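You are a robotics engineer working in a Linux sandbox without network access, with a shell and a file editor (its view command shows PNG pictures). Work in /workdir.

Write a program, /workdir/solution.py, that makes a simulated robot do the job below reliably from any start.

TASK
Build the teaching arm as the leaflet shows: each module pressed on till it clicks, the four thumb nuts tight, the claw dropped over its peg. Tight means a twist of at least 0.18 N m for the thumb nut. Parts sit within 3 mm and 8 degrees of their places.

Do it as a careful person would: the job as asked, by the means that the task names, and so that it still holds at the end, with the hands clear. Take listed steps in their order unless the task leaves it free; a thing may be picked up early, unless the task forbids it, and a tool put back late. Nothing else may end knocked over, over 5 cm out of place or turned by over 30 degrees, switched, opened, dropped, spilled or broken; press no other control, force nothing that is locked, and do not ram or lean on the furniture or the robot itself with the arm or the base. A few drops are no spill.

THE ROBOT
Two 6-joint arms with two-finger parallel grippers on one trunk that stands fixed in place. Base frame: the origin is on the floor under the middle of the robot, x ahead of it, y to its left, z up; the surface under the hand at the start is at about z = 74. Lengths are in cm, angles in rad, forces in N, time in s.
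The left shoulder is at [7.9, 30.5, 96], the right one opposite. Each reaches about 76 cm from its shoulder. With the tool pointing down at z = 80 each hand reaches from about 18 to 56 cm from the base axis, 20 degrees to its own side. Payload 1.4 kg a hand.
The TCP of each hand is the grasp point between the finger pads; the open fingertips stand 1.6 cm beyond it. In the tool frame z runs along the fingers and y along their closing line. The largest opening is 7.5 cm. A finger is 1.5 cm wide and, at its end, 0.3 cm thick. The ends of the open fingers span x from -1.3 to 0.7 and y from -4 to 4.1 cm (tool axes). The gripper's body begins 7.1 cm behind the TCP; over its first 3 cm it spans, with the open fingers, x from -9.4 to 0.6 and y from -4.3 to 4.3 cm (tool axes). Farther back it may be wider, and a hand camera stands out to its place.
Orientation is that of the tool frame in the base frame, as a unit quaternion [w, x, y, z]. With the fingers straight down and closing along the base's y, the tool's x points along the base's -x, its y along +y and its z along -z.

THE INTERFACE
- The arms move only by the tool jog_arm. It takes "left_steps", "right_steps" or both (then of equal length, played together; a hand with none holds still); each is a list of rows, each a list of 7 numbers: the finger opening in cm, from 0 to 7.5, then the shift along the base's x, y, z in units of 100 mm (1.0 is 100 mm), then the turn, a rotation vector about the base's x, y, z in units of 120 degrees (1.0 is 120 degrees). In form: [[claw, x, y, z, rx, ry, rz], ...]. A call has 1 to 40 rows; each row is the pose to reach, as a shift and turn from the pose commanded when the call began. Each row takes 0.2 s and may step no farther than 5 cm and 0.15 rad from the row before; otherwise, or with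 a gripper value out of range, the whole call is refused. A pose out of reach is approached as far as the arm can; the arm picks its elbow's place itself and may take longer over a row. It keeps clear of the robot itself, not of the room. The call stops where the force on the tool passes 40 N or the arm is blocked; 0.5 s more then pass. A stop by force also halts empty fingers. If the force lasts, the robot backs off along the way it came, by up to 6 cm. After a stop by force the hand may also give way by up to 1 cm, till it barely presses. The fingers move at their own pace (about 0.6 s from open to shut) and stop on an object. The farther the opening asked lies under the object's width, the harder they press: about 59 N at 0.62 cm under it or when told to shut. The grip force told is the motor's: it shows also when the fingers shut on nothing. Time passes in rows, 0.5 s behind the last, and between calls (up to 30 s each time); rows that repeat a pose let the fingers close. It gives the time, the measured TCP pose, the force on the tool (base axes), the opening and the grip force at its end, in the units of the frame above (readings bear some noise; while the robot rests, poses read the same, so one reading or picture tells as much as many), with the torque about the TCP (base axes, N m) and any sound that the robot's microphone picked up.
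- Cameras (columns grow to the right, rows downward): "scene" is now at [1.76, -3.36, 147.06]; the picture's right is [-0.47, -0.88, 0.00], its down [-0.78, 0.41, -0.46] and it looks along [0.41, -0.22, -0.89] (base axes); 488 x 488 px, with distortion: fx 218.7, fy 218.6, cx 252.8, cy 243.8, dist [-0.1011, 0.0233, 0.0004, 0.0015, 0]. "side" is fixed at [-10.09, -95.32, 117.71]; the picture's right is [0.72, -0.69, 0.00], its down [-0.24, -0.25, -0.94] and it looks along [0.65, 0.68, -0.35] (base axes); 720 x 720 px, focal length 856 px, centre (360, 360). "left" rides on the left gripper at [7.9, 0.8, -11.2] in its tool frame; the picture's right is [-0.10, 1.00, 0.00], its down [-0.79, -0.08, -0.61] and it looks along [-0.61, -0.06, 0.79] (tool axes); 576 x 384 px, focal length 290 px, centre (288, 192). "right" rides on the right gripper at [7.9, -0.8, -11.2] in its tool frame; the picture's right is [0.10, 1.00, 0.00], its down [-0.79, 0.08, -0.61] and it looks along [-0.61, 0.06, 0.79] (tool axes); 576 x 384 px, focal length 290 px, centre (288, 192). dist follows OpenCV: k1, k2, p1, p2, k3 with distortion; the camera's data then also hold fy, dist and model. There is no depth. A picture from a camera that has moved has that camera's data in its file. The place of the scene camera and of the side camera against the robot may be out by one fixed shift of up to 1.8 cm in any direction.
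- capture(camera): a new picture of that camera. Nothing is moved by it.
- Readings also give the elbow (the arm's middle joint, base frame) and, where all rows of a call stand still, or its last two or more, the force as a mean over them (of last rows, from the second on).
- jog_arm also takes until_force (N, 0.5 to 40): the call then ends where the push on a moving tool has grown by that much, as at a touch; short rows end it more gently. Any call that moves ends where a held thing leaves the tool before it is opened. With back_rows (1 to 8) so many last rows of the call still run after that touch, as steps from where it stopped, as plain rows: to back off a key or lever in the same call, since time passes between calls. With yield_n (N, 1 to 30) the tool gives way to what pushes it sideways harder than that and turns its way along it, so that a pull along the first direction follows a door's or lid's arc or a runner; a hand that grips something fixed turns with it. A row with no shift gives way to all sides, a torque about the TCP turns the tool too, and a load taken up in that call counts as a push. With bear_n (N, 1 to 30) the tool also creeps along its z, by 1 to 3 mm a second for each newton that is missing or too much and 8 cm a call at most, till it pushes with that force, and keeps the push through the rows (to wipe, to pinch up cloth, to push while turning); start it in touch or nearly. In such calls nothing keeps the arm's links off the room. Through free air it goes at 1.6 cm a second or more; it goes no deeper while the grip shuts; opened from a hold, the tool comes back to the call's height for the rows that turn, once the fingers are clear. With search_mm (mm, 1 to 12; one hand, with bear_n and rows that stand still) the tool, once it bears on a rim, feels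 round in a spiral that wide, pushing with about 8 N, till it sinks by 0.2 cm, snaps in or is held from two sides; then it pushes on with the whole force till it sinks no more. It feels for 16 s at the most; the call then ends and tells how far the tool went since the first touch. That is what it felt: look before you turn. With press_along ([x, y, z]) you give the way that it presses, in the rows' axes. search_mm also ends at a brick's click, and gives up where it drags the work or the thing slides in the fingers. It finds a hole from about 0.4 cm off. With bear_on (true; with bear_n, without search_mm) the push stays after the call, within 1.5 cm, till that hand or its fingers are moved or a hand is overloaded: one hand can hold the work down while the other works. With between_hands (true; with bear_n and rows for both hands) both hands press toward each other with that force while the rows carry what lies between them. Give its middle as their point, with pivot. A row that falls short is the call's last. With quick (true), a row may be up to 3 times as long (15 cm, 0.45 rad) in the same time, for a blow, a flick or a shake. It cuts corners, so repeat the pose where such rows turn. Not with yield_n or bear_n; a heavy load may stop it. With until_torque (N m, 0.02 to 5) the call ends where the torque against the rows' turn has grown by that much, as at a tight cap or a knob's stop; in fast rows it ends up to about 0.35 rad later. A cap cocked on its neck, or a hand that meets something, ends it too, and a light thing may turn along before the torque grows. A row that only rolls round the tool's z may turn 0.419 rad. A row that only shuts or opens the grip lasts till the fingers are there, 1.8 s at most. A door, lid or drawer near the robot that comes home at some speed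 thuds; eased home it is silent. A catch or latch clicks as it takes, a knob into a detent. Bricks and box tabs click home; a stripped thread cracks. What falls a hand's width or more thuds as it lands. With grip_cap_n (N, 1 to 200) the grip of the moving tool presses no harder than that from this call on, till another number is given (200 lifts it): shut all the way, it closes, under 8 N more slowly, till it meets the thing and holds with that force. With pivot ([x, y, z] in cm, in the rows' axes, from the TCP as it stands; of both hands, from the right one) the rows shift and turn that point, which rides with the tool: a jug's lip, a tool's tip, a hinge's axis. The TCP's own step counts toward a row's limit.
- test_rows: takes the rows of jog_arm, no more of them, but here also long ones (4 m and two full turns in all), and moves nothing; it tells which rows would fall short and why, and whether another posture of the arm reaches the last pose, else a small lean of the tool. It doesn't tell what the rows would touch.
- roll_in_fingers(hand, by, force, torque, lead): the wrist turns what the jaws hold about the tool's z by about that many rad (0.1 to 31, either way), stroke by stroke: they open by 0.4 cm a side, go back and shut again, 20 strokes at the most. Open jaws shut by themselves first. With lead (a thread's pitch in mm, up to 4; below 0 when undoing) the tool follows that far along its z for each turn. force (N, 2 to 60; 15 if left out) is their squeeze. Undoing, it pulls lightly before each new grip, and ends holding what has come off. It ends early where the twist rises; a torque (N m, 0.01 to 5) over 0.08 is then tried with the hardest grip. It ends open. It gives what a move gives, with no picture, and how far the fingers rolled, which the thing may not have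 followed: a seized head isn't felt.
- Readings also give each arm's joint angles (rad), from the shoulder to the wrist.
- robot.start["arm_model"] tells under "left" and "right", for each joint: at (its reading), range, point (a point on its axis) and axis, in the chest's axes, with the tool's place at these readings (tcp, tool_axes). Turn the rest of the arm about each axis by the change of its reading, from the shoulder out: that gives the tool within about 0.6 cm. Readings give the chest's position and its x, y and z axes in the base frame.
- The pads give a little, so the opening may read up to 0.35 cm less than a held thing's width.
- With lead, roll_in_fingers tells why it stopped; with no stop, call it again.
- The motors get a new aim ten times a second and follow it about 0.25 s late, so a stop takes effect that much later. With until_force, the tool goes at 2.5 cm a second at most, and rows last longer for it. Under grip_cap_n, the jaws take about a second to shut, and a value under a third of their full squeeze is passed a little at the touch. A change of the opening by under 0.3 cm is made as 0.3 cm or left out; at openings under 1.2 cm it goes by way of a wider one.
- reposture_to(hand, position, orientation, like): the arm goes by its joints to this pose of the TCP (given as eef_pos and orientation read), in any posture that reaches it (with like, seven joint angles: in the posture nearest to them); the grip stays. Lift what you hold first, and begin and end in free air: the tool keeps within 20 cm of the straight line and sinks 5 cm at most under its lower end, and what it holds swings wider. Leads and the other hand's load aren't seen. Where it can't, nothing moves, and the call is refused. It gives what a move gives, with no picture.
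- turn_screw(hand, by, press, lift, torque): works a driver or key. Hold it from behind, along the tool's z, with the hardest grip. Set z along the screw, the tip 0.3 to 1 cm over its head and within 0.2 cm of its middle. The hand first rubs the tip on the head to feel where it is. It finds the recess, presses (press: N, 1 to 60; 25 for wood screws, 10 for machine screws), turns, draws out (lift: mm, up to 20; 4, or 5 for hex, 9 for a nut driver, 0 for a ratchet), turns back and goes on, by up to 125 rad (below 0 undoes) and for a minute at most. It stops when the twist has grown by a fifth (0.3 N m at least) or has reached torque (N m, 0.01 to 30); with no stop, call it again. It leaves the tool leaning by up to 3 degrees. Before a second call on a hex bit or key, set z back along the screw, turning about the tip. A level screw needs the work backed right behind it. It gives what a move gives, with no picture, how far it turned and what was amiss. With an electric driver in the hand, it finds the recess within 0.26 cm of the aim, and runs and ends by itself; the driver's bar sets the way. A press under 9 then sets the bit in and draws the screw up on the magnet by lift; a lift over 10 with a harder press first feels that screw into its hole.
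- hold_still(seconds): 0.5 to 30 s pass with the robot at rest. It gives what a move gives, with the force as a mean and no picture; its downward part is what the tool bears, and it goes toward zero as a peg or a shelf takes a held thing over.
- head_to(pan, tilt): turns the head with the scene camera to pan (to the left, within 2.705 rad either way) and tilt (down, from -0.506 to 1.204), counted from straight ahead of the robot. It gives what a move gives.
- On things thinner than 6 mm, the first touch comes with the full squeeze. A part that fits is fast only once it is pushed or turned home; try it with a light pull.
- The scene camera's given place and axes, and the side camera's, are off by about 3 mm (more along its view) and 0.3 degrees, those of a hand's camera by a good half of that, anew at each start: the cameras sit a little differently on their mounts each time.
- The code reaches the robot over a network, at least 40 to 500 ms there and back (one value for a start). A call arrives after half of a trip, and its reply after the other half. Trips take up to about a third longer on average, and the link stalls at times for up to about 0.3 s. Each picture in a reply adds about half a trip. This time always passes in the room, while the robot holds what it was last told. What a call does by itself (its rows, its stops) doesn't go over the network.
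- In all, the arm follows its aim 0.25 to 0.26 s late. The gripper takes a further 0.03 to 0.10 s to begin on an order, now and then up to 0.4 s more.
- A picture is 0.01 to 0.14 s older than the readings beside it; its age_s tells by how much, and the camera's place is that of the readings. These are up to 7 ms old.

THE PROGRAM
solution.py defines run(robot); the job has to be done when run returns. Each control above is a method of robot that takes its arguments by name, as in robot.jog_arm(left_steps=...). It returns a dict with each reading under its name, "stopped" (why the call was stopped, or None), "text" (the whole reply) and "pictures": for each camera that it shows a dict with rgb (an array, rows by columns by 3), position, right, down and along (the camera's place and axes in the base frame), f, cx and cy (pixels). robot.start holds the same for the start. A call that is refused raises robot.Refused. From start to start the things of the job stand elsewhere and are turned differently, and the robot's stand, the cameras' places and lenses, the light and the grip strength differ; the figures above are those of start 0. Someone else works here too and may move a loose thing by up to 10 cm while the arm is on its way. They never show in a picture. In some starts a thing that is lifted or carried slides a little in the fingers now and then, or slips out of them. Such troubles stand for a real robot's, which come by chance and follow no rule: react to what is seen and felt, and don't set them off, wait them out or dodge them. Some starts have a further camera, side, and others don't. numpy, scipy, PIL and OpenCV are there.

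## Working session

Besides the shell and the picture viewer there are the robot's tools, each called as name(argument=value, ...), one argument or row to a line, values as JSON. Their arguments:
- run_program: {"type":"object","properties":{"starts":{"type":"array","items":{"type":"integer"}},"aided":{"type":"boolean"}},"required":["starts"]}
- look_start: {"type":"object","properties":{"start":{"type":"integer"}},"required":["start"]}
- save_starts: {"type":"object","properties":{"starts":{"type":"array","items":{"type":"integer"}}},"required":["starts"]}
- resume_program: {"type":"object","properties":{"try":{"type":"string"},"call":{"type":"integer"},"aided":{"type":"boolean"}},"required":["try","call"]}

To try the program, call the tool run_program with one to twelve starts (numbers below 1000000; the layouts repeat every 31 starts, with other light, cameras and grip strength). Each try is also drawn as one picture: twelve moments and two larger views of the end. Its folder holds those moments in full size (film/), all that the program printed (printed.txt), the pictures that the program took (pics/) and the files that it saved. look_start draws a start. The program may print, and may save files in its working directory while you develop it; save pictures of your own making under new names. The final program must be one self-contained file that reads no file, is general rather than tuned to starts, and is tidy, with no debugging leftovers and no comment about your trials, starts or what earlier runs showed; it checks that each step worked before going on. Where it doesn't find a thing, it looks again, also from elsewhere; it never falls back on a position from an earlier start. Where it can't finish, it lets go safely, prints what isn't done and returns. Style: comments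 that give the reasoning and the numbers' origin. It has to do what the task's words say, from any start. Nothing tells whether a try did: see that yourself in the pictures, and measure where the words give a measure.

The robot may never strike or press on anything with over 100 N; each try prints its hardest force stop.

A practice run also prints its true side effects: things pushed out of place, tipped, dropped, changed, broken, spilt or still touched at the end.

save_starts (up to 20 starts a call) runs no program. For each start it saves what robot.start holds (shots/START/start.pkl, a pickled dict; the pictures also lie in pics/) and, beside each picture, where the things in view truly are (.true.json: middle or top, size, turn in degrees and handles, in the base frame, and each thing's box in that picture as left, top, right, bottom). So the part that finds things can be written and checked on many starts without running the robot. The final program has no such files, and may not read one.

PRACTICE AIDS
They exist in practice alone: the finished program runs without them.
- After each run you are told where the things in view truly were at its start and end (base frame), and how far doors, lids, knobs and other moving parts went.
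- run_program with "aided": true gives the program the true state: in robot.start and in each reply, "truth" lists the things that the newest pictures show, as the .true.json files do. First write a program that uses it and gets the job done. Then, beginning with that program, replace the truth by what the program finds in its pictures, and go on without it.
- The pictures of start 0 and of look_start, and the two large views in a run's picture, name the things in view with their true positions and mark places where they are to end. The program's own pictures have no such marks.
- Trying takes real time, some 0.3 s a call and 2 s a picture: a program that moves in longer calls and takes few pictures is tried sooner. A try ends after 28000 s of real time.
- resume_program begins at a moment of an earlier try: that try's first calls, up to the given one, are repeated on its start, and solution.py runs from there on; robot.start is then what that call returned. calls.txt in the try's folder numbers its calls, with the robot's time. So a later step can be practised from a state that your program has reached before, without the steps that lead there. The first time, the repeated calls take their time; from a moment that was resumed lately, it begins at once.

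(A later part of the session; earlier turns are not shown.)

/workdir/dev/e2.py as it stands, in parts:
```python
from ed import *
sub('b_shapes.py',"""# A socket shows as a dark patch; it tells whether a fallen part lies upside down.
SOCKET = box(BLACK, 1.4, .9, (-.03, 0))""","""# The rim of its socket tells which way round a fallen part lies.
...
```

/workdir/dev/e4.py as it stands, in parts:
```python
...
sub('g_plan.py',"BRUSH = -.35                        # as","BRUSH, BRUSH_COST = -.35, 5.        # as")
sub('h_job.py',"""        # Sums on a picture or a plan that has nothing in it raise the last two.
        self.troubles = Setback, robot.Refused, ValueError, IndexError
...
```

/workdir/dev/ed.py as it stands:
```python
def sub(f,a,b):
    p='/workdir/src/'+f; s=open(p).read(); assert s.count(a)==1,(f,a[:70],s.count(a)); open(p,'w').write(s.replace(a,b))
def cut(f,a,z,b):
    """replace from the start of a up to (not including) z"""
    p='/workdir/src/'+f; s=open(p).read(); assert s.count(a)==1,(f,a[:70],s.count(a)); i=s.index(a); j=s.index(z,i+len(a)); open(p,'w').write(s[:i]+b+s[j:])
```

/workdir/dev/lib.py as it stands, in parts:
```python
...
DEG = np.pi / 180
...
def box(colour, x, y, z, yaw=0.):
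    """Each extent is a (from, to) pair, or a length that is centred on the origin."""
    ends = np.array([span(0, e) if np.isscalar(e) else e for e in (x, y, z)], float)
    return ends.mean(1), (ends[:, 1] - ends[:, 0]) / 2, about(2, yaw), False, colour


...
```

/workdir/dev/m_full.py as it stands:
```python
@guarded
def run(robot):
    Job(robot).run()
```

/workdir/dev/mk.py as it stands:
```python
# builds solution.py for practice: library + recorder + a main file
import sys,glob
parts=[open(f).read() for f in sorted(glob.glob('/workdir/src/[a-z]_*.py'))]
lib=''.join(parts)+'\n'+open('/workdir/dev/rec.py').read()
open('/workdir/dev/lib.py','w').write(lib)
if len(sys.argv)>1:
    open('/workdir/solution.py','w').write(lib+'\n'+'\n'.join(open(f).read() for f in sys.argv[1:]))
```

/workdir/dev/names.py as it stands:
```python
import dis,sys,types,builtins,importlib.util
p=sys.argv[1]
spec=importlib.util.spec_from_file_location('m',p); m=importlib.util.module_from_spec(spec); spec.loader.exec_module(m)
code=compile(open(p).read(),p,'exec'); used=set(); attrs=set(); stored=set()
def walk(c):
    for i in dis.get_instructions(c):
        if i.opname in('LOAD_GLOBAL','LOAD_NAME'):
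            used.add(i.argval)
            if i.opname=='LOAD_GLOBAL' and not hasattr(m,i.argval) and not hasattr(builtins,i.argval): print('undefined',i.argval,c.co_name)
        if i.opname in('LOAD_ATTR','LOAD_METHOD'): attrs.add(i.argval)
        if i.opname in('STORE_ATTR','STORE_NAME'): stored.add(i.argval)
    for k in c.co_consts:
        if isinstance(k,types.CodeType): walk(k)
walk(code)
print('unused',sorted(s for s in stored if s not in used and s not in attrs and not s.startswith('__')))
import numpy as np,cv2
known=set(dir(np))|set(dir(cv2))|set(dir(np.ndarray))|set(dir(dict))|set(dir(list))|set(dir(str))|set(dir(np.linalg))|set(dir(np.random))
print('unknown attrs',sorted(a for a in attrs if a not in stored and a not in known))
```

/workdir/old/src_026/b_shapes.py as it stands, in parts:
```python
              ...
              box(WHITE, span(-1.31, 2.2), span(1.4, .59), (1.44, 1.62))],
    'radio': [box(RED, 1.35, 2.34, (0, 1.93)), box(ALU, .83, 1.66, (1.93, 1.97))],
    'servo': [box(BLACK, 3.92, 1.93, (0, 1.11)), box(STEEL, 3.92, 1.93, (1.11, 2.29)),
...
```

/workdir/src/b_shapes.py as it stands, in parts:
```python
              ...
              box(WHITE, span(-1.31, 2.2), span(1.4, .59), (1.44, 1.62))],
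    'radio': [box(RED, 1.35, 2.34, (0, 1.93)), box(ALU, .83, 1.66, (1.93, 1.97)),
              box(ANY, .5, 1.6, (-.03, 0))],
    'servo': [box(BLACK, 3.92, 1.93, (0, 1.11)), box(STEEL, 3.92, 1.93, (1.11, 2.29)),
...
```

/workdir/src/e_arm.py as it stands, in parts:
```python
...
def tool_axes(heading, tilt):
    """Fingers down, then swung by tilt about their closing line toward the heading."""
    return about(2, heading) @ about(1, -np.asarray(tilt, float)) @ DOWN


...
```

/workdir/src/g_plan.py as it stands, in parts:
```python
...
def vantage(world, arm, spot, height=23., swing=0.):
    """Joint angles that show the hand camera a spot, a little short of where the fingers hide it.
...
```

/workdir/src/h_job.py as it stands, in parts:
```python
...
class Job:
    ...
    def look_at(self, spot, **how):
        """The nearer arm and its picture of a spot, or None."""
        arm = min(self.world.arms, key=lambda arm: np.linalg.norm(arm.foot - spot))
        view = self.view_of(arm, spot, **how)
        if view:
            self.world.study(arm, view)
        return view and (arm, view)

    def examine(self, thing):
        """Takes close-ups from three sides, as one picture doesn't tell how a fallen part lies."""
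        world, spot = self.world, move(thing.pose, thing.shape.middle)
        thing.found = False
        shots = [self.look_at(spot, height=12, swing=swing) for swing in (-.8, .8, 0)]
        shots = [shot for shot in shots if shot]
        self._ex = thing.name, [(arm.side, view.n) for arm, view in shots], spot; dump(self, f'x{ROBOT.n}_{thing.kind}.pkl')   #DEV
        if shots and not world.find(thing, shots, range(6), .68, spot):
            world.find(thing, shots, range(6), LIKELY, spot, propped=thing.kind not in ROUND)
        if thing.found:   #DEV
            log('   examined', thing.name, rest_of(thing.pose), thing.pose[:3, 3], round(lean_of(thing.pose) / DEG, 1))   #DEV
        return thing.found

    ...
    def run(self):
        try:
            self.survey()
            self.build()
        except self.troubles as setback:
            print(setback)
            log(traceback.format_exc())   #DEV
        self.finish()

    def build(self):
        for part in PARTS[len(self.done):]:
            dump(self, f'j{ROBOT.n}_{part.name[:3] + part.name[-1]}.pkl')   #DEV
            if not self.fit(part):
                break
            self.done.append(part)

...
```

```bash
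cd /workdir; cat src/g_plan.py
```

```text
# ---------------------------------------------------------------- keeping clear

def finger_points():
    sections = np.array(FINGER_SECTIONS)[::-1]
    points = []
    for z in (1.65, 1.1, .5, -.2, -1, -1.9, -2.9, -4, -5, -6, -7.1):
        x0, x1, thickness = (np.interp(z, sections[:, 0], sections[:, k]) for k in (1, 2, 3))
        count = int(np.ceil((x1 - x0) / (.7 - .12 * z))) + 1
        points += [(x, y, z) for x in np.linspace(x0, x1, count) for y in (0, thickness)]
    return np.array(points)


FINGER_POINTS = finger_points()
# Balls (x, y, z, radius) around the fingers' heel, the gripper's body, the wrist, the camera's
# strut and the camera, sized from side views of the hand.
HAND_BALLS = np.array([(-9., y, -5.9, .8) for y in np.linspace(-4.5, 4.5, 7)]
                      + [(x, y, -8.8, 1.8) for x in (-7.8, -4.4, -1.) for y in (-2.8, 0, 2.8)]
                      + [(-4.4, 0, z, 3.8) for z in (-11.5, -15, -19)]
                      + [(x, 0, -13., 1.2) for x in (1, 3.5)]
                      + [(x, y, z, 1.75) for x, z in ((6.3, -13.3), (8.2, -12.3)) for y in (-1, 1)])
PLATFORM = Shape([box(ANY, (-12, 15.5), 90., (82, 92))])       # what the arms are bolted to


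def clearance(world, arm, qs, opening, ignore=(), floor=TABLE_Z):
    """The free space around the arm and its load at each set of joint angles, less a margin."""
    qs = np.atleast_2d(qs)
    local = np.vstack([(FINGER_POINTS + [0, opening / 2, 0]) * [1, side, 1] for side in SIDES]
                      + [HAND_BALLS[:, :3]])
    radii = np.r_[np.zeros(2 * len(FINGER_POINTS)), HAND_BALLS[:, 3]]
    # The margin allows for the tool being turned by 2 degrees; its lean is known three times better.
    margins = .04 * np.linalg.norm(local - [0, 0, 1.], axis=1)
    radii = radii + margins
    if arm.held:
        skin = move(arm.held.local, arm.held.shape.skin()[0][::4])
        local, radii = np.vstack([local, skin]), np.r_[radii, np.full(len(skin), .1)]
    points = move_each(arm.true_pose(qs) @ arm.tool.local, local)
    joints = arm.skeleton(arm.bent(qs))[1]
    links = np.array([[1, 0, 0], [.5, .5, 0], [.25, .75, 0], [0, 1, 0], [0, 0, 1]]) @ joints[:, 2:]
    points, radii = np.concatenate([points, links], 1), np.r_[radii, np.full(5, 6.)]
    free = points[..., 2] - floor
    free[:, :len(margins)] += .67 * margins
    obstacles = [(t.shape, t.pose) for t in world.known(ignore) if t is not arm.held]
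    for shape, T in obstacles + [(PLATFORM, np.eye(4))]:
        inside = (points - T[:3, 3]) @ T[:3, :3]
        near = np.maximum(shape.low - inside, inside - shape.high).max(-1) < radii + 4
        if near.any():
            free[near] = np.minimum(free[near], shape.distance(inside[near]))
    return np.minimum((free - radii).min(1), 4)


def lifted(arm, q, level):
    """Joint angles with the tool raised to this level, drawn in where the reach needs it."""
    T = arm.true_pose(q)
    inward = unit((arm.foot - T[:3, 3]) * [1, 1, 0])
    shifts = np.outer(np.arange(0, 25, 1.5), inward) + UP * max(0, level - T[2, 3])
    options = arm.joints_for(pose(shifts) @ T @ arm.tool.local)
    return options[np.argmax(arm.room(options) > min(.08, arm.room(q) - .01))]


def travel(world, arm, goal, opening=None):
    """Moves to joint angles by the lowest of a few routes that keeps well clear of everything."""
    opening = arm.opening if opening is None else opening
    width = arm.gap if arm.held else max(opening, arm.gap)
    if not np.isfinite(goal).all():
        raise Setback('the arm cannot reach that far')
    heights = arm.true_pose([arm.q, goal])[:, 2, 3]
    routes = [[arm.q, goal]] + [[arm.q, lifted(arm, arm.q, level), lifted(arm, goal, level), goal]
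                                for level in heights.min() + np.array([3, 6, 9, 13, 17, 22, 28])]
    best = None
    for route in routes:
        if not (arm.room(np.array(route)) >= min(0, *arm.room(np.array([arm.q, goal])))).all():
            continue
        path = np.array([route[0]] + [q for a, b in zip(route, route[1:])
                                      for q in arm.between(a, b, 1.2)])
        # Loose parts may have been moved unseen, so the way should also stay above the tallest.
        free = np.transpose([clearance(world, arm, path, width, floor=TABLE_Z + tallest)
                             for tallest in (0, 4.5)])
        if (free < np.minimum(0, free[[0, -1]].min(0)) - .1).any():
            continue
        hops = np.linalg.norm(np.diff(arm.true_pose(path)[:, :3, 3], axis=0), axis=1)
        run = np.r_[0, np.cumsum(hops)][:, None]
        # The ends may be tight, but the way has to open out from them.
        wanted = np.minimum(2.5, np.minimum(free[0] + .15 * run, free[-1] + .15 * (run[-1] - run)))
        shortfall = (wanted - free).max()
        if best is None or shortfall < best[0] - .1:
            best = shortfall, path, free
        if shortfall < .3:
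            break
    if best is None:
        raise Setback('there is no clear way')
    _, path, free = best
    # The arm trails its aim and cuts corners, so it goes slowly where there is little room.
    rows, k = [], 0
    while k < len(path) - 1:
        k = min(k + int(np.clip(free[max(0, k - 3):k + 5].min(), 1, 3.5)), len(path) - 1)
        rows.append(path[k])
    arm.jog(rows + rows[-1:], opening)
    # At rest in free air the command lies within a few millimetres of the reading.
    reading = arm.forward(arm.q)
    limit = spread6(.4, .4, 1.5, 1.5)
    lag = np.clip(step_between(reading, arm.forward(arm.aim)), -limit, limit)
    arm.aim = arm.inverse(nudged(reading, lag))
    arm.drag = np.clip(4 * (goal - path[max(0, len(path) - 5)]), -arm.STICTION, arm.STICTION)
    arm.offset = arm.aim - arm.q - arm.drag


def vantage(world, arm, spot, height=23., swing=0.):
    """Joint angles that show the hand camera a spot, a little short of where the fingers hide it.

    The tool is that high above the table and heads away from the shoulder, turned by swing.
    """
    way = (spot - arm.foot)[:2]
    for rise, tilt in itertools.product((0, 6), (0, 10, 20, 30, -10, -20, 40)):
        R = tool_axes(np.arctan2(way[1], way[0]) + swing, tilt * DEG)
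        eye, sight = R @ arm.camera.local[:3, 3], R @ about(1, -28 * DEG) @ UP
        length = (TABLE_Z + height + rise + eye[2] - spot[2]) / -sight[2]
        q = arm.joints_for(pose(spot - length * sight - eye, R))
        if arm.room(q) > .1 and clearance(world, arm, q, WIDEST)[0] > 2:
            return q
    return None


# ---------------------------------------------------------------- choosing grips

PAD = np.array([-.4, 0, .9])        # the middle of a fingertip's pad, in the tool frame
FIRST_TURN = -50 * DEG              # what a nut is turned by before it is let go
BRUSH, BRUSH_COST = -.35, 5.        # as a last resort, a finger may nudge a neighbour this far

# The closing direction in degrees (None: any), the place and width between the pads, the least
# height of the fingertips, the best height of the pads and the top of the faces that they press,
# all in the part's frame; then what speaks against the hold, how much of the width is a boss that
# the pads may miss, and how much wider the fingers open.
Hold = collections.namedtuple('Hold', 'closing x y width floor best top cost boss spare',
                              defaults=[0., 0., 2.4])
# Who takes a part how, how it is turned on arrival, and how far the fingers open at each end.
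Plan = collections.namedtuple('Plan', 'cost arm grip spin opening release')


class Part:
    """How a part goes on: onto what, where, how deep it slides in, and how it can be held."""

    def __init__(self, name, host, place, depth, clicks, holds):
        self.name, self.host, self.seat, self.depth = name, host, pose(place), depth
        self.kind, self.clicks = name.rstrip(' 1234'), clicks
        self.holds = [Hold(*hold) for hold in holds]


# In the leaflet's order. A depth is the height of the wall, peg or stud that the part goes over.
PARTS = [
    Part('board', 'base', (6.79, 3.02, 1.4), .5, True,
         [(0, 0, 0, 5.6, .65, 0, 1.35), (90, 0, 0, 4., .65, 0, 1.35, .4)]),
    Part('battery', 'base', (6.79, -3.79, 1.4), .5, False,
         [(0, 0, 0, 5.6, .7, 0, 1.8), (90, 0, 0, 3., .7, 0, 1.8, .4)]),
    Part('servo', 'base', (-4.21, 0, 1.4), .5, True,
         [(0, 0, 0, 4., .9, 2.2, 3.5), (90, 0, 0, 2., .9, 2.2, 3.5, .4)]),
    Part('radio', 'board', (1.39, 0, 1.7), .7, True,
         [(0, 0, 0, 1.4, .3, 0, 1.9), (90, 0, 0, 2.4, .3, 0, 1.9, .4)]),
    *[Part(f'spacer {n + 1}', 'base', (x, y, 1.4), 5., False, [(None, 0, 0, 1.4, 1., 2.6, 3.8)])
      for n, (x, y) in enumerate(STUDS)],
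    # On its stand the fingertips can reach below the deck; on the table they have to touch that.
    Part('deck', 'base', (-4.2, 0, 5.2), 1.2, False,
         [hold for floor, cost in ((-.6, 0), (0, .5)) for hold in
          [(90, 0, 0, 5.2, floor, 0, .54, cost)] + [(0, x, y, 2.2, floor, 0, .54, cost + .4)
                                                    for x in (-4.5, 4.5) for y in (-3.8, 3.8)]]),
    *[Part(f'nut {n + 1}', 'base', (x, y, 5.8), .58, False, [(None, 0, 0, 2.5, .25, 0, 1.2)])
      for n, (x, y) in enumerate(STUDS)],
    Part('disc', 'servo', (0, 0, 4.42), .82, True, [(None, 0, 0, 5.2, .25, 0, 1.3)]),
    Part('shoulder', 'disc', (0, 0, 1.3), .88, True,
         [(0, 0, 0, 4.2, .5, 1.8, 3.35), (90, 0, 0, 2.85, .5, 2.1, 3., .4, .45)]),
    Part('upper', 'shoulder', (0, 0, 3.4), .88, True,
         [(0, 0, 0, 3., .3, 1., 5.75), (90, 0, 0, 3., .5, 2.5, 5.75)]),
    Part('elbow', 'upper', (0, 0, 5.8), .88, True,
         [(0, 0, 0, 3.2, .4, 1.5, 2.65), (90, 0, 0, 2.45, .4, 1.7, 2.3, .4, .5)]),
    # For its peg the fingers open less than the block under it is long, so they can't catch that.
    Part('forearm', 'elbow', (0, 0, 2.7), .88, True,
         [(90, .3, 0, 2.4, .25, 0, 1.75), (0, 0, 0, 1.36, 1.85, 0, 2.6, .4, 0, 1.1)]),
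    Part('head', 'forearm', (0, 0, 1.75), .88, True,
         [(90, 0, 0, 2.6, .3, 1.3, 2.35), (0, .24, 0, 2.7, .4, 1.6, 2.2, .4, .5)]),
    Part('claw', 'forearm', (7.5, 0, .45), .88, False,
         [(90, -.2, 0, 3.35, .3, 0, 2.), (0, 0, 0, 3., 1.25, 0, 2., .4)]),
]


class Grip:
    """One way to hold a part: the tool's pose in the part's frame, and the hold that it uses.

    The pads come to the hold's faces turned by skew, and find the part that much wider; they go so
    far beyond its middle. They sit high enough for the hand to clear the table in each of the
    given ways for the part to lie. Rolled by a quarter turn, they close on its top and bottom.
    """

    TIPS = np.array([[-.9, 0, 1.65], [.4, 0, 1.65]])

    def __init__(self, shape, hold, heading, tilt, skew=0., beyond=0., rests=(0,), roll=0.):
        self.shape, self.hold, self.heading, self.tilt, self.skew = shape, hold, heading, tilt, skew
        self.faces = about(2, heading) @ about(0, roll)         # its y is the closing line
        R = tool_axes(heading + skew, tilt) @ about(2, roll)
        self.centre = np.array([hold.x, hold.y, (hold.floor + hold.top) / 2])
        for rest in rests:
            up = RESTS[rest][2]
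            ground, top = shape.extent(up)
            floor, best, top = ((ground + .25, self.centre @ up, top - .1) if rest
                                else (hold.floor, hold.best, hold.top))
            tips = ((self.TIPS - PAD) @ (up @ R)).min()
            # Tilted far, the hand has to take hold higher up to keep camera and heel off the table.
            hand = ((HAND_BALLS[:, :3] - PAD) @ (up @ R) - HAND_BALLS[:, 3]).min()
            height = max(best, floor - tips)
            shallow = max(0, min(ground + .45 - hand, top - .75 - tips) - height)
            self.centre += up * (height + shallow - self.centre @ up)
        self.pose = pose(self.centre - R @ PAD + beyond * about(2, heading + skew)[:, 0], R)
        self.width = hold.width
        if skew:
            skin = shape.skin()[0] - self.centre
            near = (skin[:, 2] > tips) & (np.linalg.norm(skin[:, :2], axis=1) < hold.width / 2 + 1)
            self.width = max(hold.width, 2 * abs(skin[near] @ R[:, 1]).max() + .1)
        # The more the tool is tilted, the flatter the camera sees a joint and the more a push slides.
        slants = np.arctan2(*-(RESTS[list(rests), 2] @ R)[:, [0, 2]].T)
        self.cost = 2.5 * ((slants - 10 * DEG) ** 2).max() + hold.cost + 6 * abs(skew)
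        # Met askew, a part swings away about its near corner. It springs out of the fingers if
        # that leaves them only its top edge or the rim of a boss.
        short = abs(hold.width / 2 * abs(np.sin(skew)) - beyond)
        self.cost += (20 if hold.boss else 3) * short + (8 if skew else 2) * shallow

    @property
    def standoff(self):
        """How far the tool has to draw back for its fingertips to be 2 cm clear of the part."""
        distances = np.arange(4.5, 12, .5)
        tips = move(self.pose, np.outer(1.65 - distances, UP))
        return distances[np.argmax(self.shape.distance(tips) > 2)]


def back(T, distance):
    """A tool's pose drawn back along its fingers."""
    return T @ pose(-UP * distance)


@functools.cache
def grips_of(part, fitting):
    """The grips for fitting a part, or those for merely moving it, which may be rougher."""
    grips = []
    for hold, tilt in itertools.product(part.holds, [*range(-20, 51, 5), 53, 55, 56, 57]):
        round_hold = hold.closing is None
        rough = tilt > 50 and not (fitting or round_hold or part.kind == 'deck')
        grips += [Grip(SHAPES[part.kind], hold, heading * DEG, tilt * DEG, skew * DEG, beyond)
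                  for heading in (range(0, 360, 15) if round_hold
                                  else (hold.closing + 90, hold.closing + 270))
                  for skew in (range(-36, 37, 9) if rough else [0])
                  for beyond in ((0, .2, .4) if skew else [0])]
    costs = np.array([grip.cost for grip in grips]) * (1 if fitting else .3)
    return grips, np.array([grip.pose for grip in grips]), costs


@functools.cache
def toppled_grips(part, rests):
    """The grips that serve both of two ways to lie: closing level, and tilted 55 degrees at most."""
    shape, ups, grips = SHAPES[part.kind], RESTS[list(rests), 2], []
    ways = [(hold, heading, tilt, 0) for hold in part.holds for heading in range(0, 360, 90)
            for tilt in range(-180, 180, 5) if hold.closing is None or (heading - hold.closing) % 180]
    end_to_end = Hold(0, 0, 0, shape.high[2], 0, 0, shape.high[2], 1.)
    ways += [(end_to_end, heading, 90, roll) for heading in range(0, 360, 5) for roll in (-90, 90)]
    for hold, *angles in ways:
        heading, tilt, roll = np.radians(angles)
        R = tool_axes(heading, tilt) @ about(2, roll)
        if abs(ups @ R[:, 1]).max() < .1 and (ups @ R[:, 2]).max() < -.57:
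            grips.append(Grip(shape, hold, heading, tilt, rests=rests, roll=roll))
    return (grips, np.array([grip.pose for grip in grips]).reshape(-1, 4, 4),
            .3 * np.array([grip.cost for grip in grips]))


def strain(arm, poses, rise):
    """How awkward it is to go straight up by rise from these tool poses; inf if impossible."""
    qs = np.array([arm.joints_for(raised(poses, height)) for height in (-.5, rise)])
    room = arm.room(qs).min(0)
    cost = (np.maximum(.3 - room, 0) * 6) ** 2 + .3 * np.nan_to_num(qs[0, ..., 4:] ** 2).sum(-1)
    return np.where(room > .05, cost, np.inf)


def hand_room(world, arm, thing, poses, grip, rise, spares):
    """The widest of these extra openings with which the hand has room, and how much it has."""
    poses = [*poses, *(back(poses[-1], d) for d in (1.5, 3, 5)),
             *(raised(poses[0], h) for h in (rise / 2, rise))]
    qs = arm.joints_for(np.array(poses))
    if not np.isfinite(qs).all():
        return None, -1
    for spare in spares:
        opening = min(grip.width + min(spare, grip.hold.spare), WIDEST)
        free = clearance(world, arm, qs, opening, ignore=[thing],
                         floor=TABLE_Z - .3 * (grip.hold.floor == 0)).min()
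        if free > .05:
            break
    return opening, free


def room_to_pick(world, arm, thing, source, grip):
    return hand_room(world, arm, thing, [source @ grip.pose], grip, 3.5, (2.4, 1.6, 1.1))


def plan_move(world, part, source, target, fitting, whim):
    """The easiest arm and grip for taking a part from one pose to another: a Plan, or None.

    whim(n) gives random costs, so that a fresh attempt does not repeat a grip that failed.
    """
    thing, rests = world[part.name], (rest_of(source), rest_of(target))
    grips, poses, costs = toppled_grips(part, rests) if any(rests) else grips_of(part, fitting)
    rise = part.depth + 2 if fitting else 2.5
    ends = pose(yaw=np.array([0, FIRST_TURN] if fitting and part.kind == 'nut' else [0.]))
    # A part that is round all over may arrive turned any way.
    any_way = part.kind in ROUND and not rests[1]
    spins = pose(yaw=np.arange(0, 360, 15 if any_way else 360) * DEG)
    options = []
    for arm in world.arms:
        cost = strain(arm, source @ poses, 3.5) + costs + whim(len(grips))
        able = np.flatnonzero(np.isfinite(cost))
        for spin in spins if len(able) else []:
            there = strain(arm, (target @ spin @ ends)[:, None] @ poses[able], rise).mean(0)
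            options += [(c, arm, grips[k], spin) for c, k in zip(cost[able] + there, able)
                        if np.isfinite(c)]
    best, checked = None, {}
    for cost, arm, grip, spin in sorted(options, key=lambda option: option[0])[:400]:
        if best and cost > best.cost:
            break
        if (arm, grip) not in checked:
            checked[arm, grip] = room_to_pick(world, arm, thing, source, grip)
        opening, free = checked[arm, grip]
        if free < BRUSH:
            continue
        release, free_there = hand_room(world, arm, thing, target @ spin @ ends @ grip.pose, grip,
                                        rise, (1.4, .9))
        cost += .6 * (grip.width + grip.hold.spare - opening)
        cost += 3 * max(0, .2 - min(free, free_there)) + (free < 0) * (BRUSH_COST - 20 * free)
        if free_there > 0 and (not best or cost < best.cost):
            best = Plan(cost, arm, grip, spin, opening, release)
    return best


def free_spots(world, thing, rest=0):
    """Poses of a thing that lies in this way on bare table, before and beside the base."""
    shape, y = thing.shape, world['base'].pose[1, 3]
    places = np.array([(x, y + dy, TABLE_Z) for x in range(33, 58, 4) for dy in range(-32, 33, 4)])
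    free = np.min([t.shape.distance(move(inv(t.pose), places + UP))
                   for t in world.known(but=[thing])], 0)
    places = places[free > min(shape.radius + 2, free.max() - 1)]
    places += UP * np.ptp(shape.extent(RESTS[rest][2])) / 2
    turns = about(2, np.arange(0, 360, 30) * DEG) @ RESTS[rest]
    return pose(places[:, None], turns).reshape(-1, 4, 4) @ pose(-shape.middle)


def rough_costs(world, grips, spots, end=None, rise=3.5, usable=lambda arm, grip: True):
    """For each spot the least cost of having a part there, and at the pose end in the same grip."""
    (grips, poses, costs), least = grips, np.full(len(spots), np.inf)
    for arm in world.arms:
        cost = costs if end is None else costs + strain(arm, end @ poses, rise)
        best = [k for k in np.argsort(cost) if np.isfinite(cost[k]) and usable(arm, grips[k])][:14]
        if best:
            through = strain(arm, spots[:, None] @ poses[best], 3.5) + cost[best]
            least = np.minimum(least, through.min(1))
    return least


def plan_stopover(world, part, source, target, whim):
    """A spot on the table by way of which a part reaches its seat with ease.

    The hand takes a new grip there, or the other hand takes over. Returns the cost of the second
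    move, the spot and the plan of the first move, or None.
    """
    spots = free_spots(world, world[part.name])
    total = (.5 * rough_costs(world, grips_of(part, False), spots, source) + whim(len(spots))
             + rough_costs(world, grips_of(part, True), spots, target, part.depth + 2))
    found = []
    for k in np.argsort(total)[:60:3]:
        first = np.isfinite(total[k]) and plan_move(world, part, source, spots[k], False, whim)
        second = first and plan_move(world, part, spots[k], target, True, whim)
        if second:
            found.append((second.cost + .2 * first.cost, spots[k], first))
        if len(found) == 3:
            break
    return min(found, key=lambda option: option[0], default=None)


def plan_righting(world, part, source, whim, may_turn=True):
    """The spot and plan for tipping a toppled part a quarter turn nearer to upright, or None.

    The hand comes tilted one way and leaves tilted the other. Where the part points the wrong way
    for that, the plan only lays it down turned round, on a spot from which it can go on.
    """
    thing, rest = world[part.name], rest_of(source)
    news = [*(range(1, 5) if rest == 5 else [0])] + may_turn * [rest]
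    for least, new in itertools.product((0, BRUSH) if may_turn else (.1,), news):
        def roomy(arm, grip):
            return room_to_pick(world, arm, thing, source, grip)[1] > least

        spots = free_spots(world, thing, new)
        total = rough_costs(world, toppled_grips(part, (rest, new)), spots, source, usable=roomy)
        if 0 < new < 5:
            total += rough_costs(world, toppled_grips(part, (new, 0)), spots)
        for k in np.argsort(total + whim(len(spots)))[:200:7]:
            plan = np.isfinite(total[k]) and plan_move(world, part, source, spots[k], False, whim)
            if plan and (least == BRUSH or plan.cost < BRUSH_COST) and (
                    not new or plan_righting(world, part, spots[k], whim, False)):
                return spots[k], plan
    return None


class Swing:
    """How a hand swings about a nut's axis: clockwise from the first heading to the last.

    Upright, the hand reaches only the near studs; the farther it is tilted, the wider the circle
    that the wrist has to go round.
    """

    HOLD = Hold(None, 0, 0, 2.5, .35, 0, 0)         # with the fingertips well above the deck

    def __init__(self, arm, tilt):
        self.arm, self.grip = arm, Grip(SHAPES['nut'], self.HOLD, 0, tilt)
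        # The lagging joints cut that circle by about 2 mm at this many radians a row.
        self.stride = 18.5 * DEG * min(1, np.sqrt(.25 / np.sin(tilt)))
        self.first = self.last = 0.

    def at(self, place, heading):
        return pose(place, yaw=heading) @ self.grip.pose

    def lay_out(self, world, nut, place, opening, crook):
        """Finds the widest range with room for the hand and the elbow crooked at least so far."""
        way = place - self.arm.foot
        headings = np.arctan2(way[1], way[0]) + np.arange(100, -101, -5) * DEG
        qs = self.arm.joints_for(self.at(place, headings))
        able = (self.arm.room(qs) > .08) & (self.arm.crook(qs) > crook)
        if able.sum() > 6:
            able[able] = clearance(world, self.arm, qs[able], opening, ignore=[nut]) > 0
        runs = [list(run) for ok, run in itertools.groupby(range(len(able)), able.item) if ok]
        self.first, self.last = headings[max(runs, key=len, default=[0])][[0, -1]]
        return self.first - self.last > 29 * DEG

    def seconds(self):
        """The time for six turns; each stroke takes 3.5 s more for the fingers and a picture."""
        sweep = self.first - self.last
        return 12 * np.pi / sweep * (.4 * sweep / self.stride + 3.5)


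def plan_swing(world, nut, place, opening, last_arm):
    """The swing that runs a nut down soonest, with a bent elbow and little tilt if it can."""
    for crook in (Arm.STRETCHED + .05, .35, 0):
        swings = [Swing(arm, tilt * DEG) for arm in world.arms for tilt in range(5, 56, 5)]
        swings = [swing for swing in swings if swing.lay_out(world, nut, place, opening, crook)]
        if swings:
            return min(swings, key=lambda swing: swing.seconds() + 130 * swing.grip.tilt ** 2
                       + 12 * (swing.arm is not last_arm))
    raise Setback('no hand has room to turn it')
```

```bash
cd /workdir/dev; python - <<'EOF'
from ed import *
sub('b_shapes.py',"""box(ALU, .83, 1.66, (1.93, 1.97)),
              box(ANY, .5, 1.6, (-.03, 0))],""","box(ALU, .83, 1.66, (1.93, 1.97))],")
sub('g_plan.py','''def vantage(world, arm, spot, height=23., swing=0.):''','''def vantage(world, arm, spot, height=23., swing=0., slant=0):''')
sub('g_plan.py','''    The tool is that high above the table and heads away from the shoulder, turned by swing.
''','''    The tool is that high above the table and heads away from the shoulder, turned by swing; it is
    tilted by about slant degrees.
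''')
sub('g_plan.py','''tool_axes(np.arctan2(way[1], way[0]) + swing, tilt * DEG)''','''tool_axes(np.arctan2(way[1], way[0]) + swing, (slant + tilt) * DEG)''')
sub('h_job.py','''        shots = [self.look_at(spot, height=12, swing=swing) for swing in (-.8, .8, 0)]
''','''        # After a setback the views are flatter, lest the same pictures mislead again.
        shots = [self.look_at(spot, height=12, swing=swing, slant=20 * (self.failures % 2))
                 for swing in (-.8, .8, 0)]
''')
EOF
python mk.py; cat ../src/e_arm.py; cat rec.py
```

```text
# ---------------------------------------------------------------- the arms

JOINTS = [0, 1, 3, 4, 5, 6]                 # the third of the seven readings is a dummy
DOWN = np.diag([-1., 1., -1.])              # the tool pointing down, closing along y
WIDEST = 7.5
ROW_UNITS = np.array([10.] * 3 + [120 * DEG] * 3)

# A finger's sections along the tool's z: (z, x from, x to, thickness), from the hand pictures.
FINGER_SECTIONS = [(1.65, -.8, .25, .28), (-1., -2.8, .5, .72), (-5., -5.6, .4, 2.55),
                   (-7.1, -7.5, .4, 2.7)]


def finger_section(side, z, x0, x1, thickness):
    return [(x, side * y, z) for x in (x0, x1) for y in (0, thickness)]


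FINGERS = {side: [Wedge(finger_section(side, *a), finger_section(side, *b))
                  for a, b in zip(FINGER_SECTIONS, FINGER_SECTIONS[1:])] for side in SIDES}
PALM = Shape([box(FINGER, (-9.4, .6), 13., (-9., -6.))])


def tool_axes(heading, tilt):
    """Fingers down, then swung by tilt about their closing line toward the heading."""
    return about(2, heading) @ about(1, -np.asarray(tilt, float)) @ DOWN


class Setback(Exception):
    """A step went wrong in a way that a fresh attempt may mend; blame: by the way it was tried."""

    def __init__(self, reason, blame=True):
        super().__init__(reason)
        self.blame = blame


class Stopped(Setback):
    """The robot ended a move early."""


class Arm:
    """Kinematics and reading errors of one arm, and the moves that it makes.

    Joint angles are kept in one convention for both arms: swing, shoulder, elbow, wrist pitch,
    wrist yaw and roll, the last two being zero with the tool in the arm's plane.
    """

    # The readings' errors: six joint offsets, the sag of four joints under weight, and a shift.
    ERROR_SPREAD = [.035] * 6 + [.035] * 4 + [.5] * 3
    # What that model leaves over, and the joint travel (rad) after which it is a new draw.
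    SLACK, SLACK_TRAVEL = np.array([.07] * 3 + [.25 * DEG] * 3), .6
    # Friction makes each joint stop about this far short of its command.
    STICTION = np.array([.1, .17, .17, .5, .33, .33]) * DEG
    # N m per rad between a joint's command and the link that it drives.
    STIFFNESS = np.array([300., 300., 300., 20., 20., 20.])
    # This near to straight, the elbow may turn only so far a row: if it goes faster, the hand is
    # up to 3 cm from where it reads for a second or two.
    STRETCHED, STRETCHED_STEP = .48, 1.6 * DEG

    def __init__(self, robot, side, kalman):
        self.robot, self.side, self.kalman = robot, side, kalman
        model = robot.start['arm_model'][side]
        chest = np.array(robot.start['chest position'])
        points, axes = np.array(model['point'])[JOINTS] + chest, np.array(model['axis'])[JOINTS]
        tool = pose(chest + model['tcp'], nearest_rotation(np.array(model['tool_axes']).T))
        outward = unit((points[1] - points[0]) * [1, 1, 0])
        self.signs = np.sign([axes[0, 2], 1, 1, 1, -axes[4] @ outward, axes[5] @ tool[:3, 2]])
        self.zero = np.array([0, 0, 0, 0, np.pi / 2, 0])
        limits = self.signs * (np.array(model['range'])[JOINTS].T - self.zero)
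        self.limits = np.sort(limits, 0)
        q = self.signs * (np.array(model['at'])[JOINTS] - self.zero)
        # Links as complex numbers (up + i outward), each for a joint angle of zero.
        wrist = points[4] + axes[4] * ((points[5] - points[4]) @ axes[4])
        chain = np.vstack([points[:4], wrist])
        self.links = (np.diff(chain @ UP + 1j * chain @ outward)
                      * np.exp(-1j * np.r_[0, np.cumsum(q[1:4])]))
        self.foot, self.grip_offset = points[0], (tool[:3, 3] - wrist) @ tool[:3, :3]

        self.q, self.aim = q, q
        self.opening = self.gap = WIDEST
        self.errors = np.zeros(len(self.ERROR_SPREAD))
        kalman.enrol(self, self.ERROR_SPREAD)
        self.tool = Frame(kalman, self, np.eye(4), self.SLACK)
        self.table_tint = np.zeros(3, 'f4')
        view = View(robot.start['pictures'][side], self.table_tint)
        self.reported_mount = inv(tool) @ view.reported
        self.camera = Frame(kalman, self.tool, self.reported_mount, [.15] * 3 + [.3 * DEG] * 3)
        self.held, self.clicks = None, 0
        self.drag, self.offset = np.zeros(6), np.zeros(6)

    # ---- kinematics

    def skeleton(self, q):
        """Tool poses, and the places of foot, shoulder, elbow, wrist and wrist centre."""
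        q = np.asarray(q)
        pitch = np.concatenate([0 * q[..., :1], np.cumsum(q[..., 1:4], -1)], -1)
        plane = np.cumsum(self.links * np.exp(1j * pitch), -1)
        plane = np.concatenate([0 * plane[..., :1], plane], -1)[..., None]
        swing = about(2, q[..., 0])
        joints = self.foot + plane.real * UP + plane.imag * swing[..., None, :, 0]
        R = (swing @ about(1, pitch[..., 3] - np.pi) @ about(0, -q[..., 4])
             @ about(2, -q[..., 5]) @ DOWN)
        return pose(joints[..., 4, :] + R @ self.grip_offset, R), joints

    def forward(self, q):
        return self.skeleton(q)[0]

    def inverse(self, T):
        """Elbow-up joint angles for poses as the motors read them; NaN where out of reach."""
        wrist = T[..., :3, 3] - T[..., :3, :3] @ self.grip_offset - self.foot
        swing = np.arctan2(wrist[..., 1], wrist[..., 0])
        M = about(2, -swing) @ T[..., :3, :3] @ DOWN
        pitch = np.arctan2(M[..., 0, 2], M[..., 2, 2]) + np.pi
        yaw = np.arcsin(np.clip(M[..., 1, 2], -1, 1))
        roll = -np.arctan2(M[..., 1, 0], M[..., 1, 1])
        column, upper, fore, hand = self.links
        reach = (wrist[..., 2] + 1j * np.hypot(wrist[..., 0], wrist[..., 1])
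                 - column - hand * np.exp(1j * pitch))
        cosine = (abs(reach) ** 2 - abs(upper) ** 2 - abs(fore) ** 2) / (2 * abs(upper * fore))
        elbow = np.arccos(np.where(abs(cosine) < 1, cosine, np.nan)) - np.angle(fore / upper)
        shoulder = np.angle(reach) - np.angle(upper + fore * np.exp(1j * elbow))
        return np.stack([swing, shoulder, elbow, pitch - shoulder - elbow, yaw, roll], -1)

    def room(self, q):
        """The least angle by which joints may still turn; the elbow ends just short of straight."""
        room = np.minimum(q - self.limits[0], self.limits[1] - q).min(-1)
        return np.nan_to_num(np.minimum(room, .5 * (self.crook(q) - .06)), nan=-1.)

    def crook(self, q):
        """How far the elbow is from straight."""
        return q[..., 2] + np.angle(self.links[2] / self.links[1])

    def jacobian(self, q):
        T, joints = self.skeleton(q)
        swing = about(2, q[0])
        yaw_axis = -(swing @ about(1, q[1:4].sum() - np.pi))[:, 0]
        axes = np.array([UP, swing[:, 1], swing[:, 1], swing[:, 1], yaw_axis, T[:3, 2]])
        return np.vstack([np.cross(axes, T[:3, 3] - joints[[0, 1, 2, 3, 4, 4]]).T, axes.T])

    def sag(self, q):
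        """The pattern of the weight's torque on the shoulder, elbow and two wrist joints."""
        T, joints = self.skeleton(q)
        hand = T[..., :3, :] @ [-4.4, 0, -14., 1]
        places = np.concatenate([joints, hand[..., None, :]], -2) @ about(2, q[..., 0])
        _, shoulder, elbow, wrist, _, hand = np.moveaxis(places[..., 0], -1, 0)
        sideways = (places[..., 5, 1] - places[..., 4, 1]) * -np.cos(q[..., 1:4].sum(-1))
        return np.stack([hand + elbow + .7 * wrist - 2.7 * shoulder,
                         hand + .7 * wrist - 1.7 * elbow, hand - wrist, sideways], -1) / 50

    def bent(self, q):
        bent = q + self.errors[:6]
        bent[..., 1:5] += self.sag(q) * self.errors[6:10]
        return bent

    def true_pose(self, q):
        return pose(self.errors[10:]) @ self.forward(self.bent(np.asarray(q)))

    def joints_for(self, T):
        """The readings at which the tool truly has this pose."""
        bent = self.inverse(pose(-self.errors[10:]) @ T @ inv(self.tool.local))
        q = bent
        for _ in range(3):
            q = q + bent - self.bent(q)
        return q

    # ---- the filter's side

    @property
    def pose(self):
        return self.true_pose(self.q)

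    def locate(self):
        slopes = np.zeros((6, len(self.kalman.cov)))
        J = self.jacobian(self.bent(self.q))
        slopes[:, self.index] = np.c_[J, J[:, 1:5] * self.sag(self.q), np.eye(6)[:, :3]]
        return self.pose, slopes

    def shift(self, step):
        self.errors = self.errors + step

    def unsettle(self, keep):
        self.kalman.fade(self.tool, keep, self.SLACK)
        self.tool.local = nudged(np.eye(4), keep * step_between(np.eye(4), self.tool.local))

    def arrive(self, T):
        """Takes in a new reading of the tool's pose."""
        q = self.inverse(T)
        if np.isfinite(q).all():
            self.unsettle(.9 * np.exp(-np.abs(q - self.q).sum() / self.SLACK_TRAVEL))
            self.q = q

    def read(self, reply):
        q = self.signs * (np.array(reply[self.side + '_joint angles'])[JOINTS] - self.zero)
        self.arrive(pose(reply[self.side + '_eef_pos'], self.forward(q)[:3, :3]))
        self.gap, self.squeeze = reply[self.side + '_finger_gap'], reply[self.side + '_finger_force']
        self.force = np.array(reply[self.side + '_force'])
        self.torque = np.array(reply[self.side + '_ft_torque'])

    def listen(self, reply):
        heard = str(reply.get('heard'))
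        self.clicks += 'snap' in heard or 'click' in heard
        if reply.get('heard') or reply.get('stopped'): log('   HEARD', heard, reply.get('stopped'))   #DEV
        return reply

    def capture(self):
        reply = self.listen(self.robot.capture(camera=self.side))
        view = View(reply['pictures'][self.side], self.table_tint)
        view.n = getattr(self.robot, 'n', 0)   #DEV
        self.recall(view)
        return view

    def recall(self, view):
        """Takes the arm to stand as it did for this picture."""
        self.arrive(view.reported @ inv(self.reported_mount))

    def hand_items(self):
        T = self.tool.pose
        return [(wedge, T @ pose((0, side * self.gap / 2, 0)))
                for side in SIDES for wedge in FINGERS[side]] + [(PALM, T)]

    # ---- moving

    def jog(self, path, openings=None, **manner):
        """Plays joint angles row by row; the rows count from the last command."""
        openings = np.broadcast_to(self.opening if openings is None else openings, len(path))
        path = np.clip(path, self.limits[0] + .02, self.limits[1] - .02)
        stride = 13. if manner.get('quick') else 4.5
        rows = [(q, float(opening)) for a, b, opening in zip([self.aim, *path], path, openings)
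                for q in self.between(a, b, stride)]
        start = self.forward(self.aim)
        steps = [[opening, *(step_between(start, self.forward(q)) / ROW_UNITS).tolist()]
                 for q, opening in rows[:40]]
        reply = self.listen(self.robot.jog_arm(**{self.side + '_steps': steps}, **manner))
        self.read(reply)
        # A row that falls short ends the call as a stop does, with the command at the reading.
        stop = reply['stopped'] or re.search('out of reach.*|$', reply['text'])[0]
        done = int(re.search(r'row (\d+)|$', stop)[1] or len(steps))
        self.aim, self.opening = rows[done - 1]
        if stop:
            self.aim, self.offset = self.q, np.zeros(6)
            # Opening a grip that is wound up counts as falling short, but only in angle.
            if 'short by 0.0 cm' not in stop:
                raise Stopped(stop)
        if rows[done:]:
            self.jog(*zip(*rows[done:]), **manner)

    def between(self, start, end, stride):
        """Joint angles from start (left out) to end, the tool making at most this stride."""
        poses = self.forward(np.linspace(start, end, 5))
        steps = np.array([step_between(a, b) for a, b in zip(poses, poses[1:])])
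        count = 4 * max(np.linalg.norm(steps[:, :3], axis=1).max() / stride,
                        np.linalg.norm(steps[:, 3:], axis=1).max() / (.032 * stride))
        if min(self.crook(start), self.crook(end)) < self.STRETCHED:
            count = max(count, abs(end[2] - start[2]) / self.STRETCHED_STEP)
        return list(np.linspace(start, end, max(1, int(np.ceil(count))) + 1)[1:])

    def line(self, waypoints, stride, start=None):
        """Tool poses along straight lines through the waypoints."""
        poses = [self.tool.pose if start is None else start]
        for T in waypoints:
            origin, step = poses[-1], step_between(poses[-1], T)
            count = int(max(np.linalg.norm(step[:3]) / stride, np.linalg.norm(step[3:]) / .09)) + 1
            poses += [nudged(origin, step * (k + 1) / count) for k in range(count)]
        return poses[1:]

    def rows_for(self, poses, friction=1.):
        """Commands that lead the tool through the poses, allowing for each joint's friction."""
        path = self.joints_for(np.array(poses))
        if not np.isfinite(path).all():
            raise Setback('the arm cannot reach that far')
        rows, most = [], friction * self.STICTION
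        for before, q in zip(np.vstack([self.q, path]), path):
            self.drag = np.clip(self.drag + 4 * (q - before), -most, most)
            rows.append(q + self.drag + self.offset)
        return rows

    def give(self, force, point):
        """How far beyond its place each joint is to be sent to push with this force at a point.

        The wrist is far softer than the arm, so a command that merely lies below a tilted tool
        would push along the fingers and shove the work aside.
        """
        lever = point - self.tool.pose[:3, 3]
        return self.jacobian(self.q).T @ np.r_[force, np.cross(lever, force)] / 100 / self.STIFFNESS

    def steer(self, *waypoints, stride=1., free=True, friction=1.):
        """Straight moves; where they end free of any touch, they show what commands are off by."""
        rows = self.rows_for(self.line(waypoints, stride), friction)
        self.jog(rows + rows[-1:])
        if free:
            self.offset = self.aim - self.q - self.drag
import pickle, time, sys, traceback, io, os
class Recorder:
    """logs every call and reply (pictures by number)"""
    def __init__(s,robot,n=0):
        s.r=robot; s.start=robot.start; s.Refused=robot.Refused; s.n=n; s.f=open('calls.pkl','wb'); s.clock=robot.start.get('clock',0)
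        pickle.dump(dict(robot.start),s.f); s.truth=robot.start.get('truth')
    def __getattr__(s,name):
        if name.startswith('__'): raise AttributeError(name)
        fn=getattr(s.r,name)
        def call(**kw):
            t=time.time(); r=fn(**kw); s.n+=1; s.clock=r.get('clock',s.clock); s.truth=r.get('truth',s.truth)
            d=dict(r)
            if 'pictures' in d: d['pictures']={k:{a:(b if a!='rgb' else cv2.imencode('.png',b,[cv2.IMWRITE_PNG_COMPRESSION,1])[1]) for a,b in v.items()} for k,v in d['pictures'].items()}
            pickle.dump((s.n,name,kw,d,time.time()-t),s.f); s.f.flush(); return r
        return call
class _P(pickle.Pickler):
    def persistent_id(s,o):
        if isinstance(o,type) and globals().get(o.__name__) is o: return ('cls',o.__name__)
        if type(o).__name__ in('Recorder','Replay'): return ('robot',)
        if isinstance(o,Shape):
            for k,v in SHAPES.items():
                if v is o: return ('shape',k)
        if isinstance(o,Part): return ('part',o.name)
        if isinstance(o,(Edges,View,Evidence)): return ('none',)
def dump(o,path):
    with open(path,'wb') as f: _P(f).dump(o)
def undump(path,robot=None):
    class U(pickle.Unpickler):
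        def persistent_load(s,p): return {'cls':lambda:globals()[p[1]],'robot':lambda:robot,'shape':lambda:SHAPES[p[1]],'part':lambda:[x for x in PARTS if x.name==p[1]][0],'none':lambda:None}[p[0]]()
    return U(open(path,'rb')).load()
ROBOT=None; _LOG=None
np.set_printoptions(precision=2,suppress=True,linewidth=220)
def log(*a):
    if a==("",): return
    global _LOG
    if ROBOT is None: return
    if _LOG is None: _LOG=open('log.txt','w')
    print(f'[{ROBOT.n} {ROBOT.clock:.0f}s]',*a,file=_LOG,flush=True)
def fmt(step): return '(%.2f %.2f %.2f|%.1f %.1f %.1f)'%(*step[:3],*(np.asarray(step[3:])/DEG))
def snap(world,arm,view,supports):
    if ROBOT is None: return
    log('look',' '.join(f'{t.name}:{x:.2f}' for t,x in supports.items()))
    """overlay picture for debugging"""
    os.makedirs('ov',exist_ok=True); k=2
    im=cv2.resize(view.rgb.astype('u1'),None,fx=k,fy=k,interpolation=cv2.INTER_CUBIC); Ci=inv(arm.camera.pose)
    for t,e in world.edges.items():
        for p,h in zip((view.project(move(Ci@t.pose,e.points))+.5)*k-.5,e.hit):
            if abs(p).max()<5000: cv2.circle(im,tuple(np.round(p*8).astype(int)),7,(0,255,0) if h>.5 else (255,0,0),-1,cv2.LINE_AA,3)
    cv2.imwrite(f'ov/{getattr(view,"n",ROBOT.n)}.jpg',im[::-1,::-1,::-1],[cv2.IMWRITE_JPEG_QUALITY,85])
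def guarded(fn):
    def run(robot):
        global ROBOT; ROBOT=Recorder(robot); t=time.time()
        try: fn(ROBOT)
        except BaseException as e:
            log(traceback.format_exc()); print('EXC',repr(e)[:100])
        log('real',round(time.time()-t),'cpu',round(time.process_time()))
    return run
```

```bash
cd /workdir/dev; python - <<'EOF'
from ed import *
sub('h_job.py','''            self.build()
        except self.troubles as setback:
            print(setback)
''','''            self.build()
        except Exception as trouble:        # whatever it is, the hands still have to let go safely
            print(trouble)
''')
EOF
python mk.py m_full.py; python names.py /workdir/solution.py | head -1; cp -r ../src ../old/src_039; du -sh ../runs; df -h /workdir | tail -1
```

```text
unused ['_ex', 'blame', 'io', 'merit', 'persistent_id', 'persistent_load', 'spread', 'undump']
20G	../runs
/dev/vda        252G   23G   60G  28% /
```

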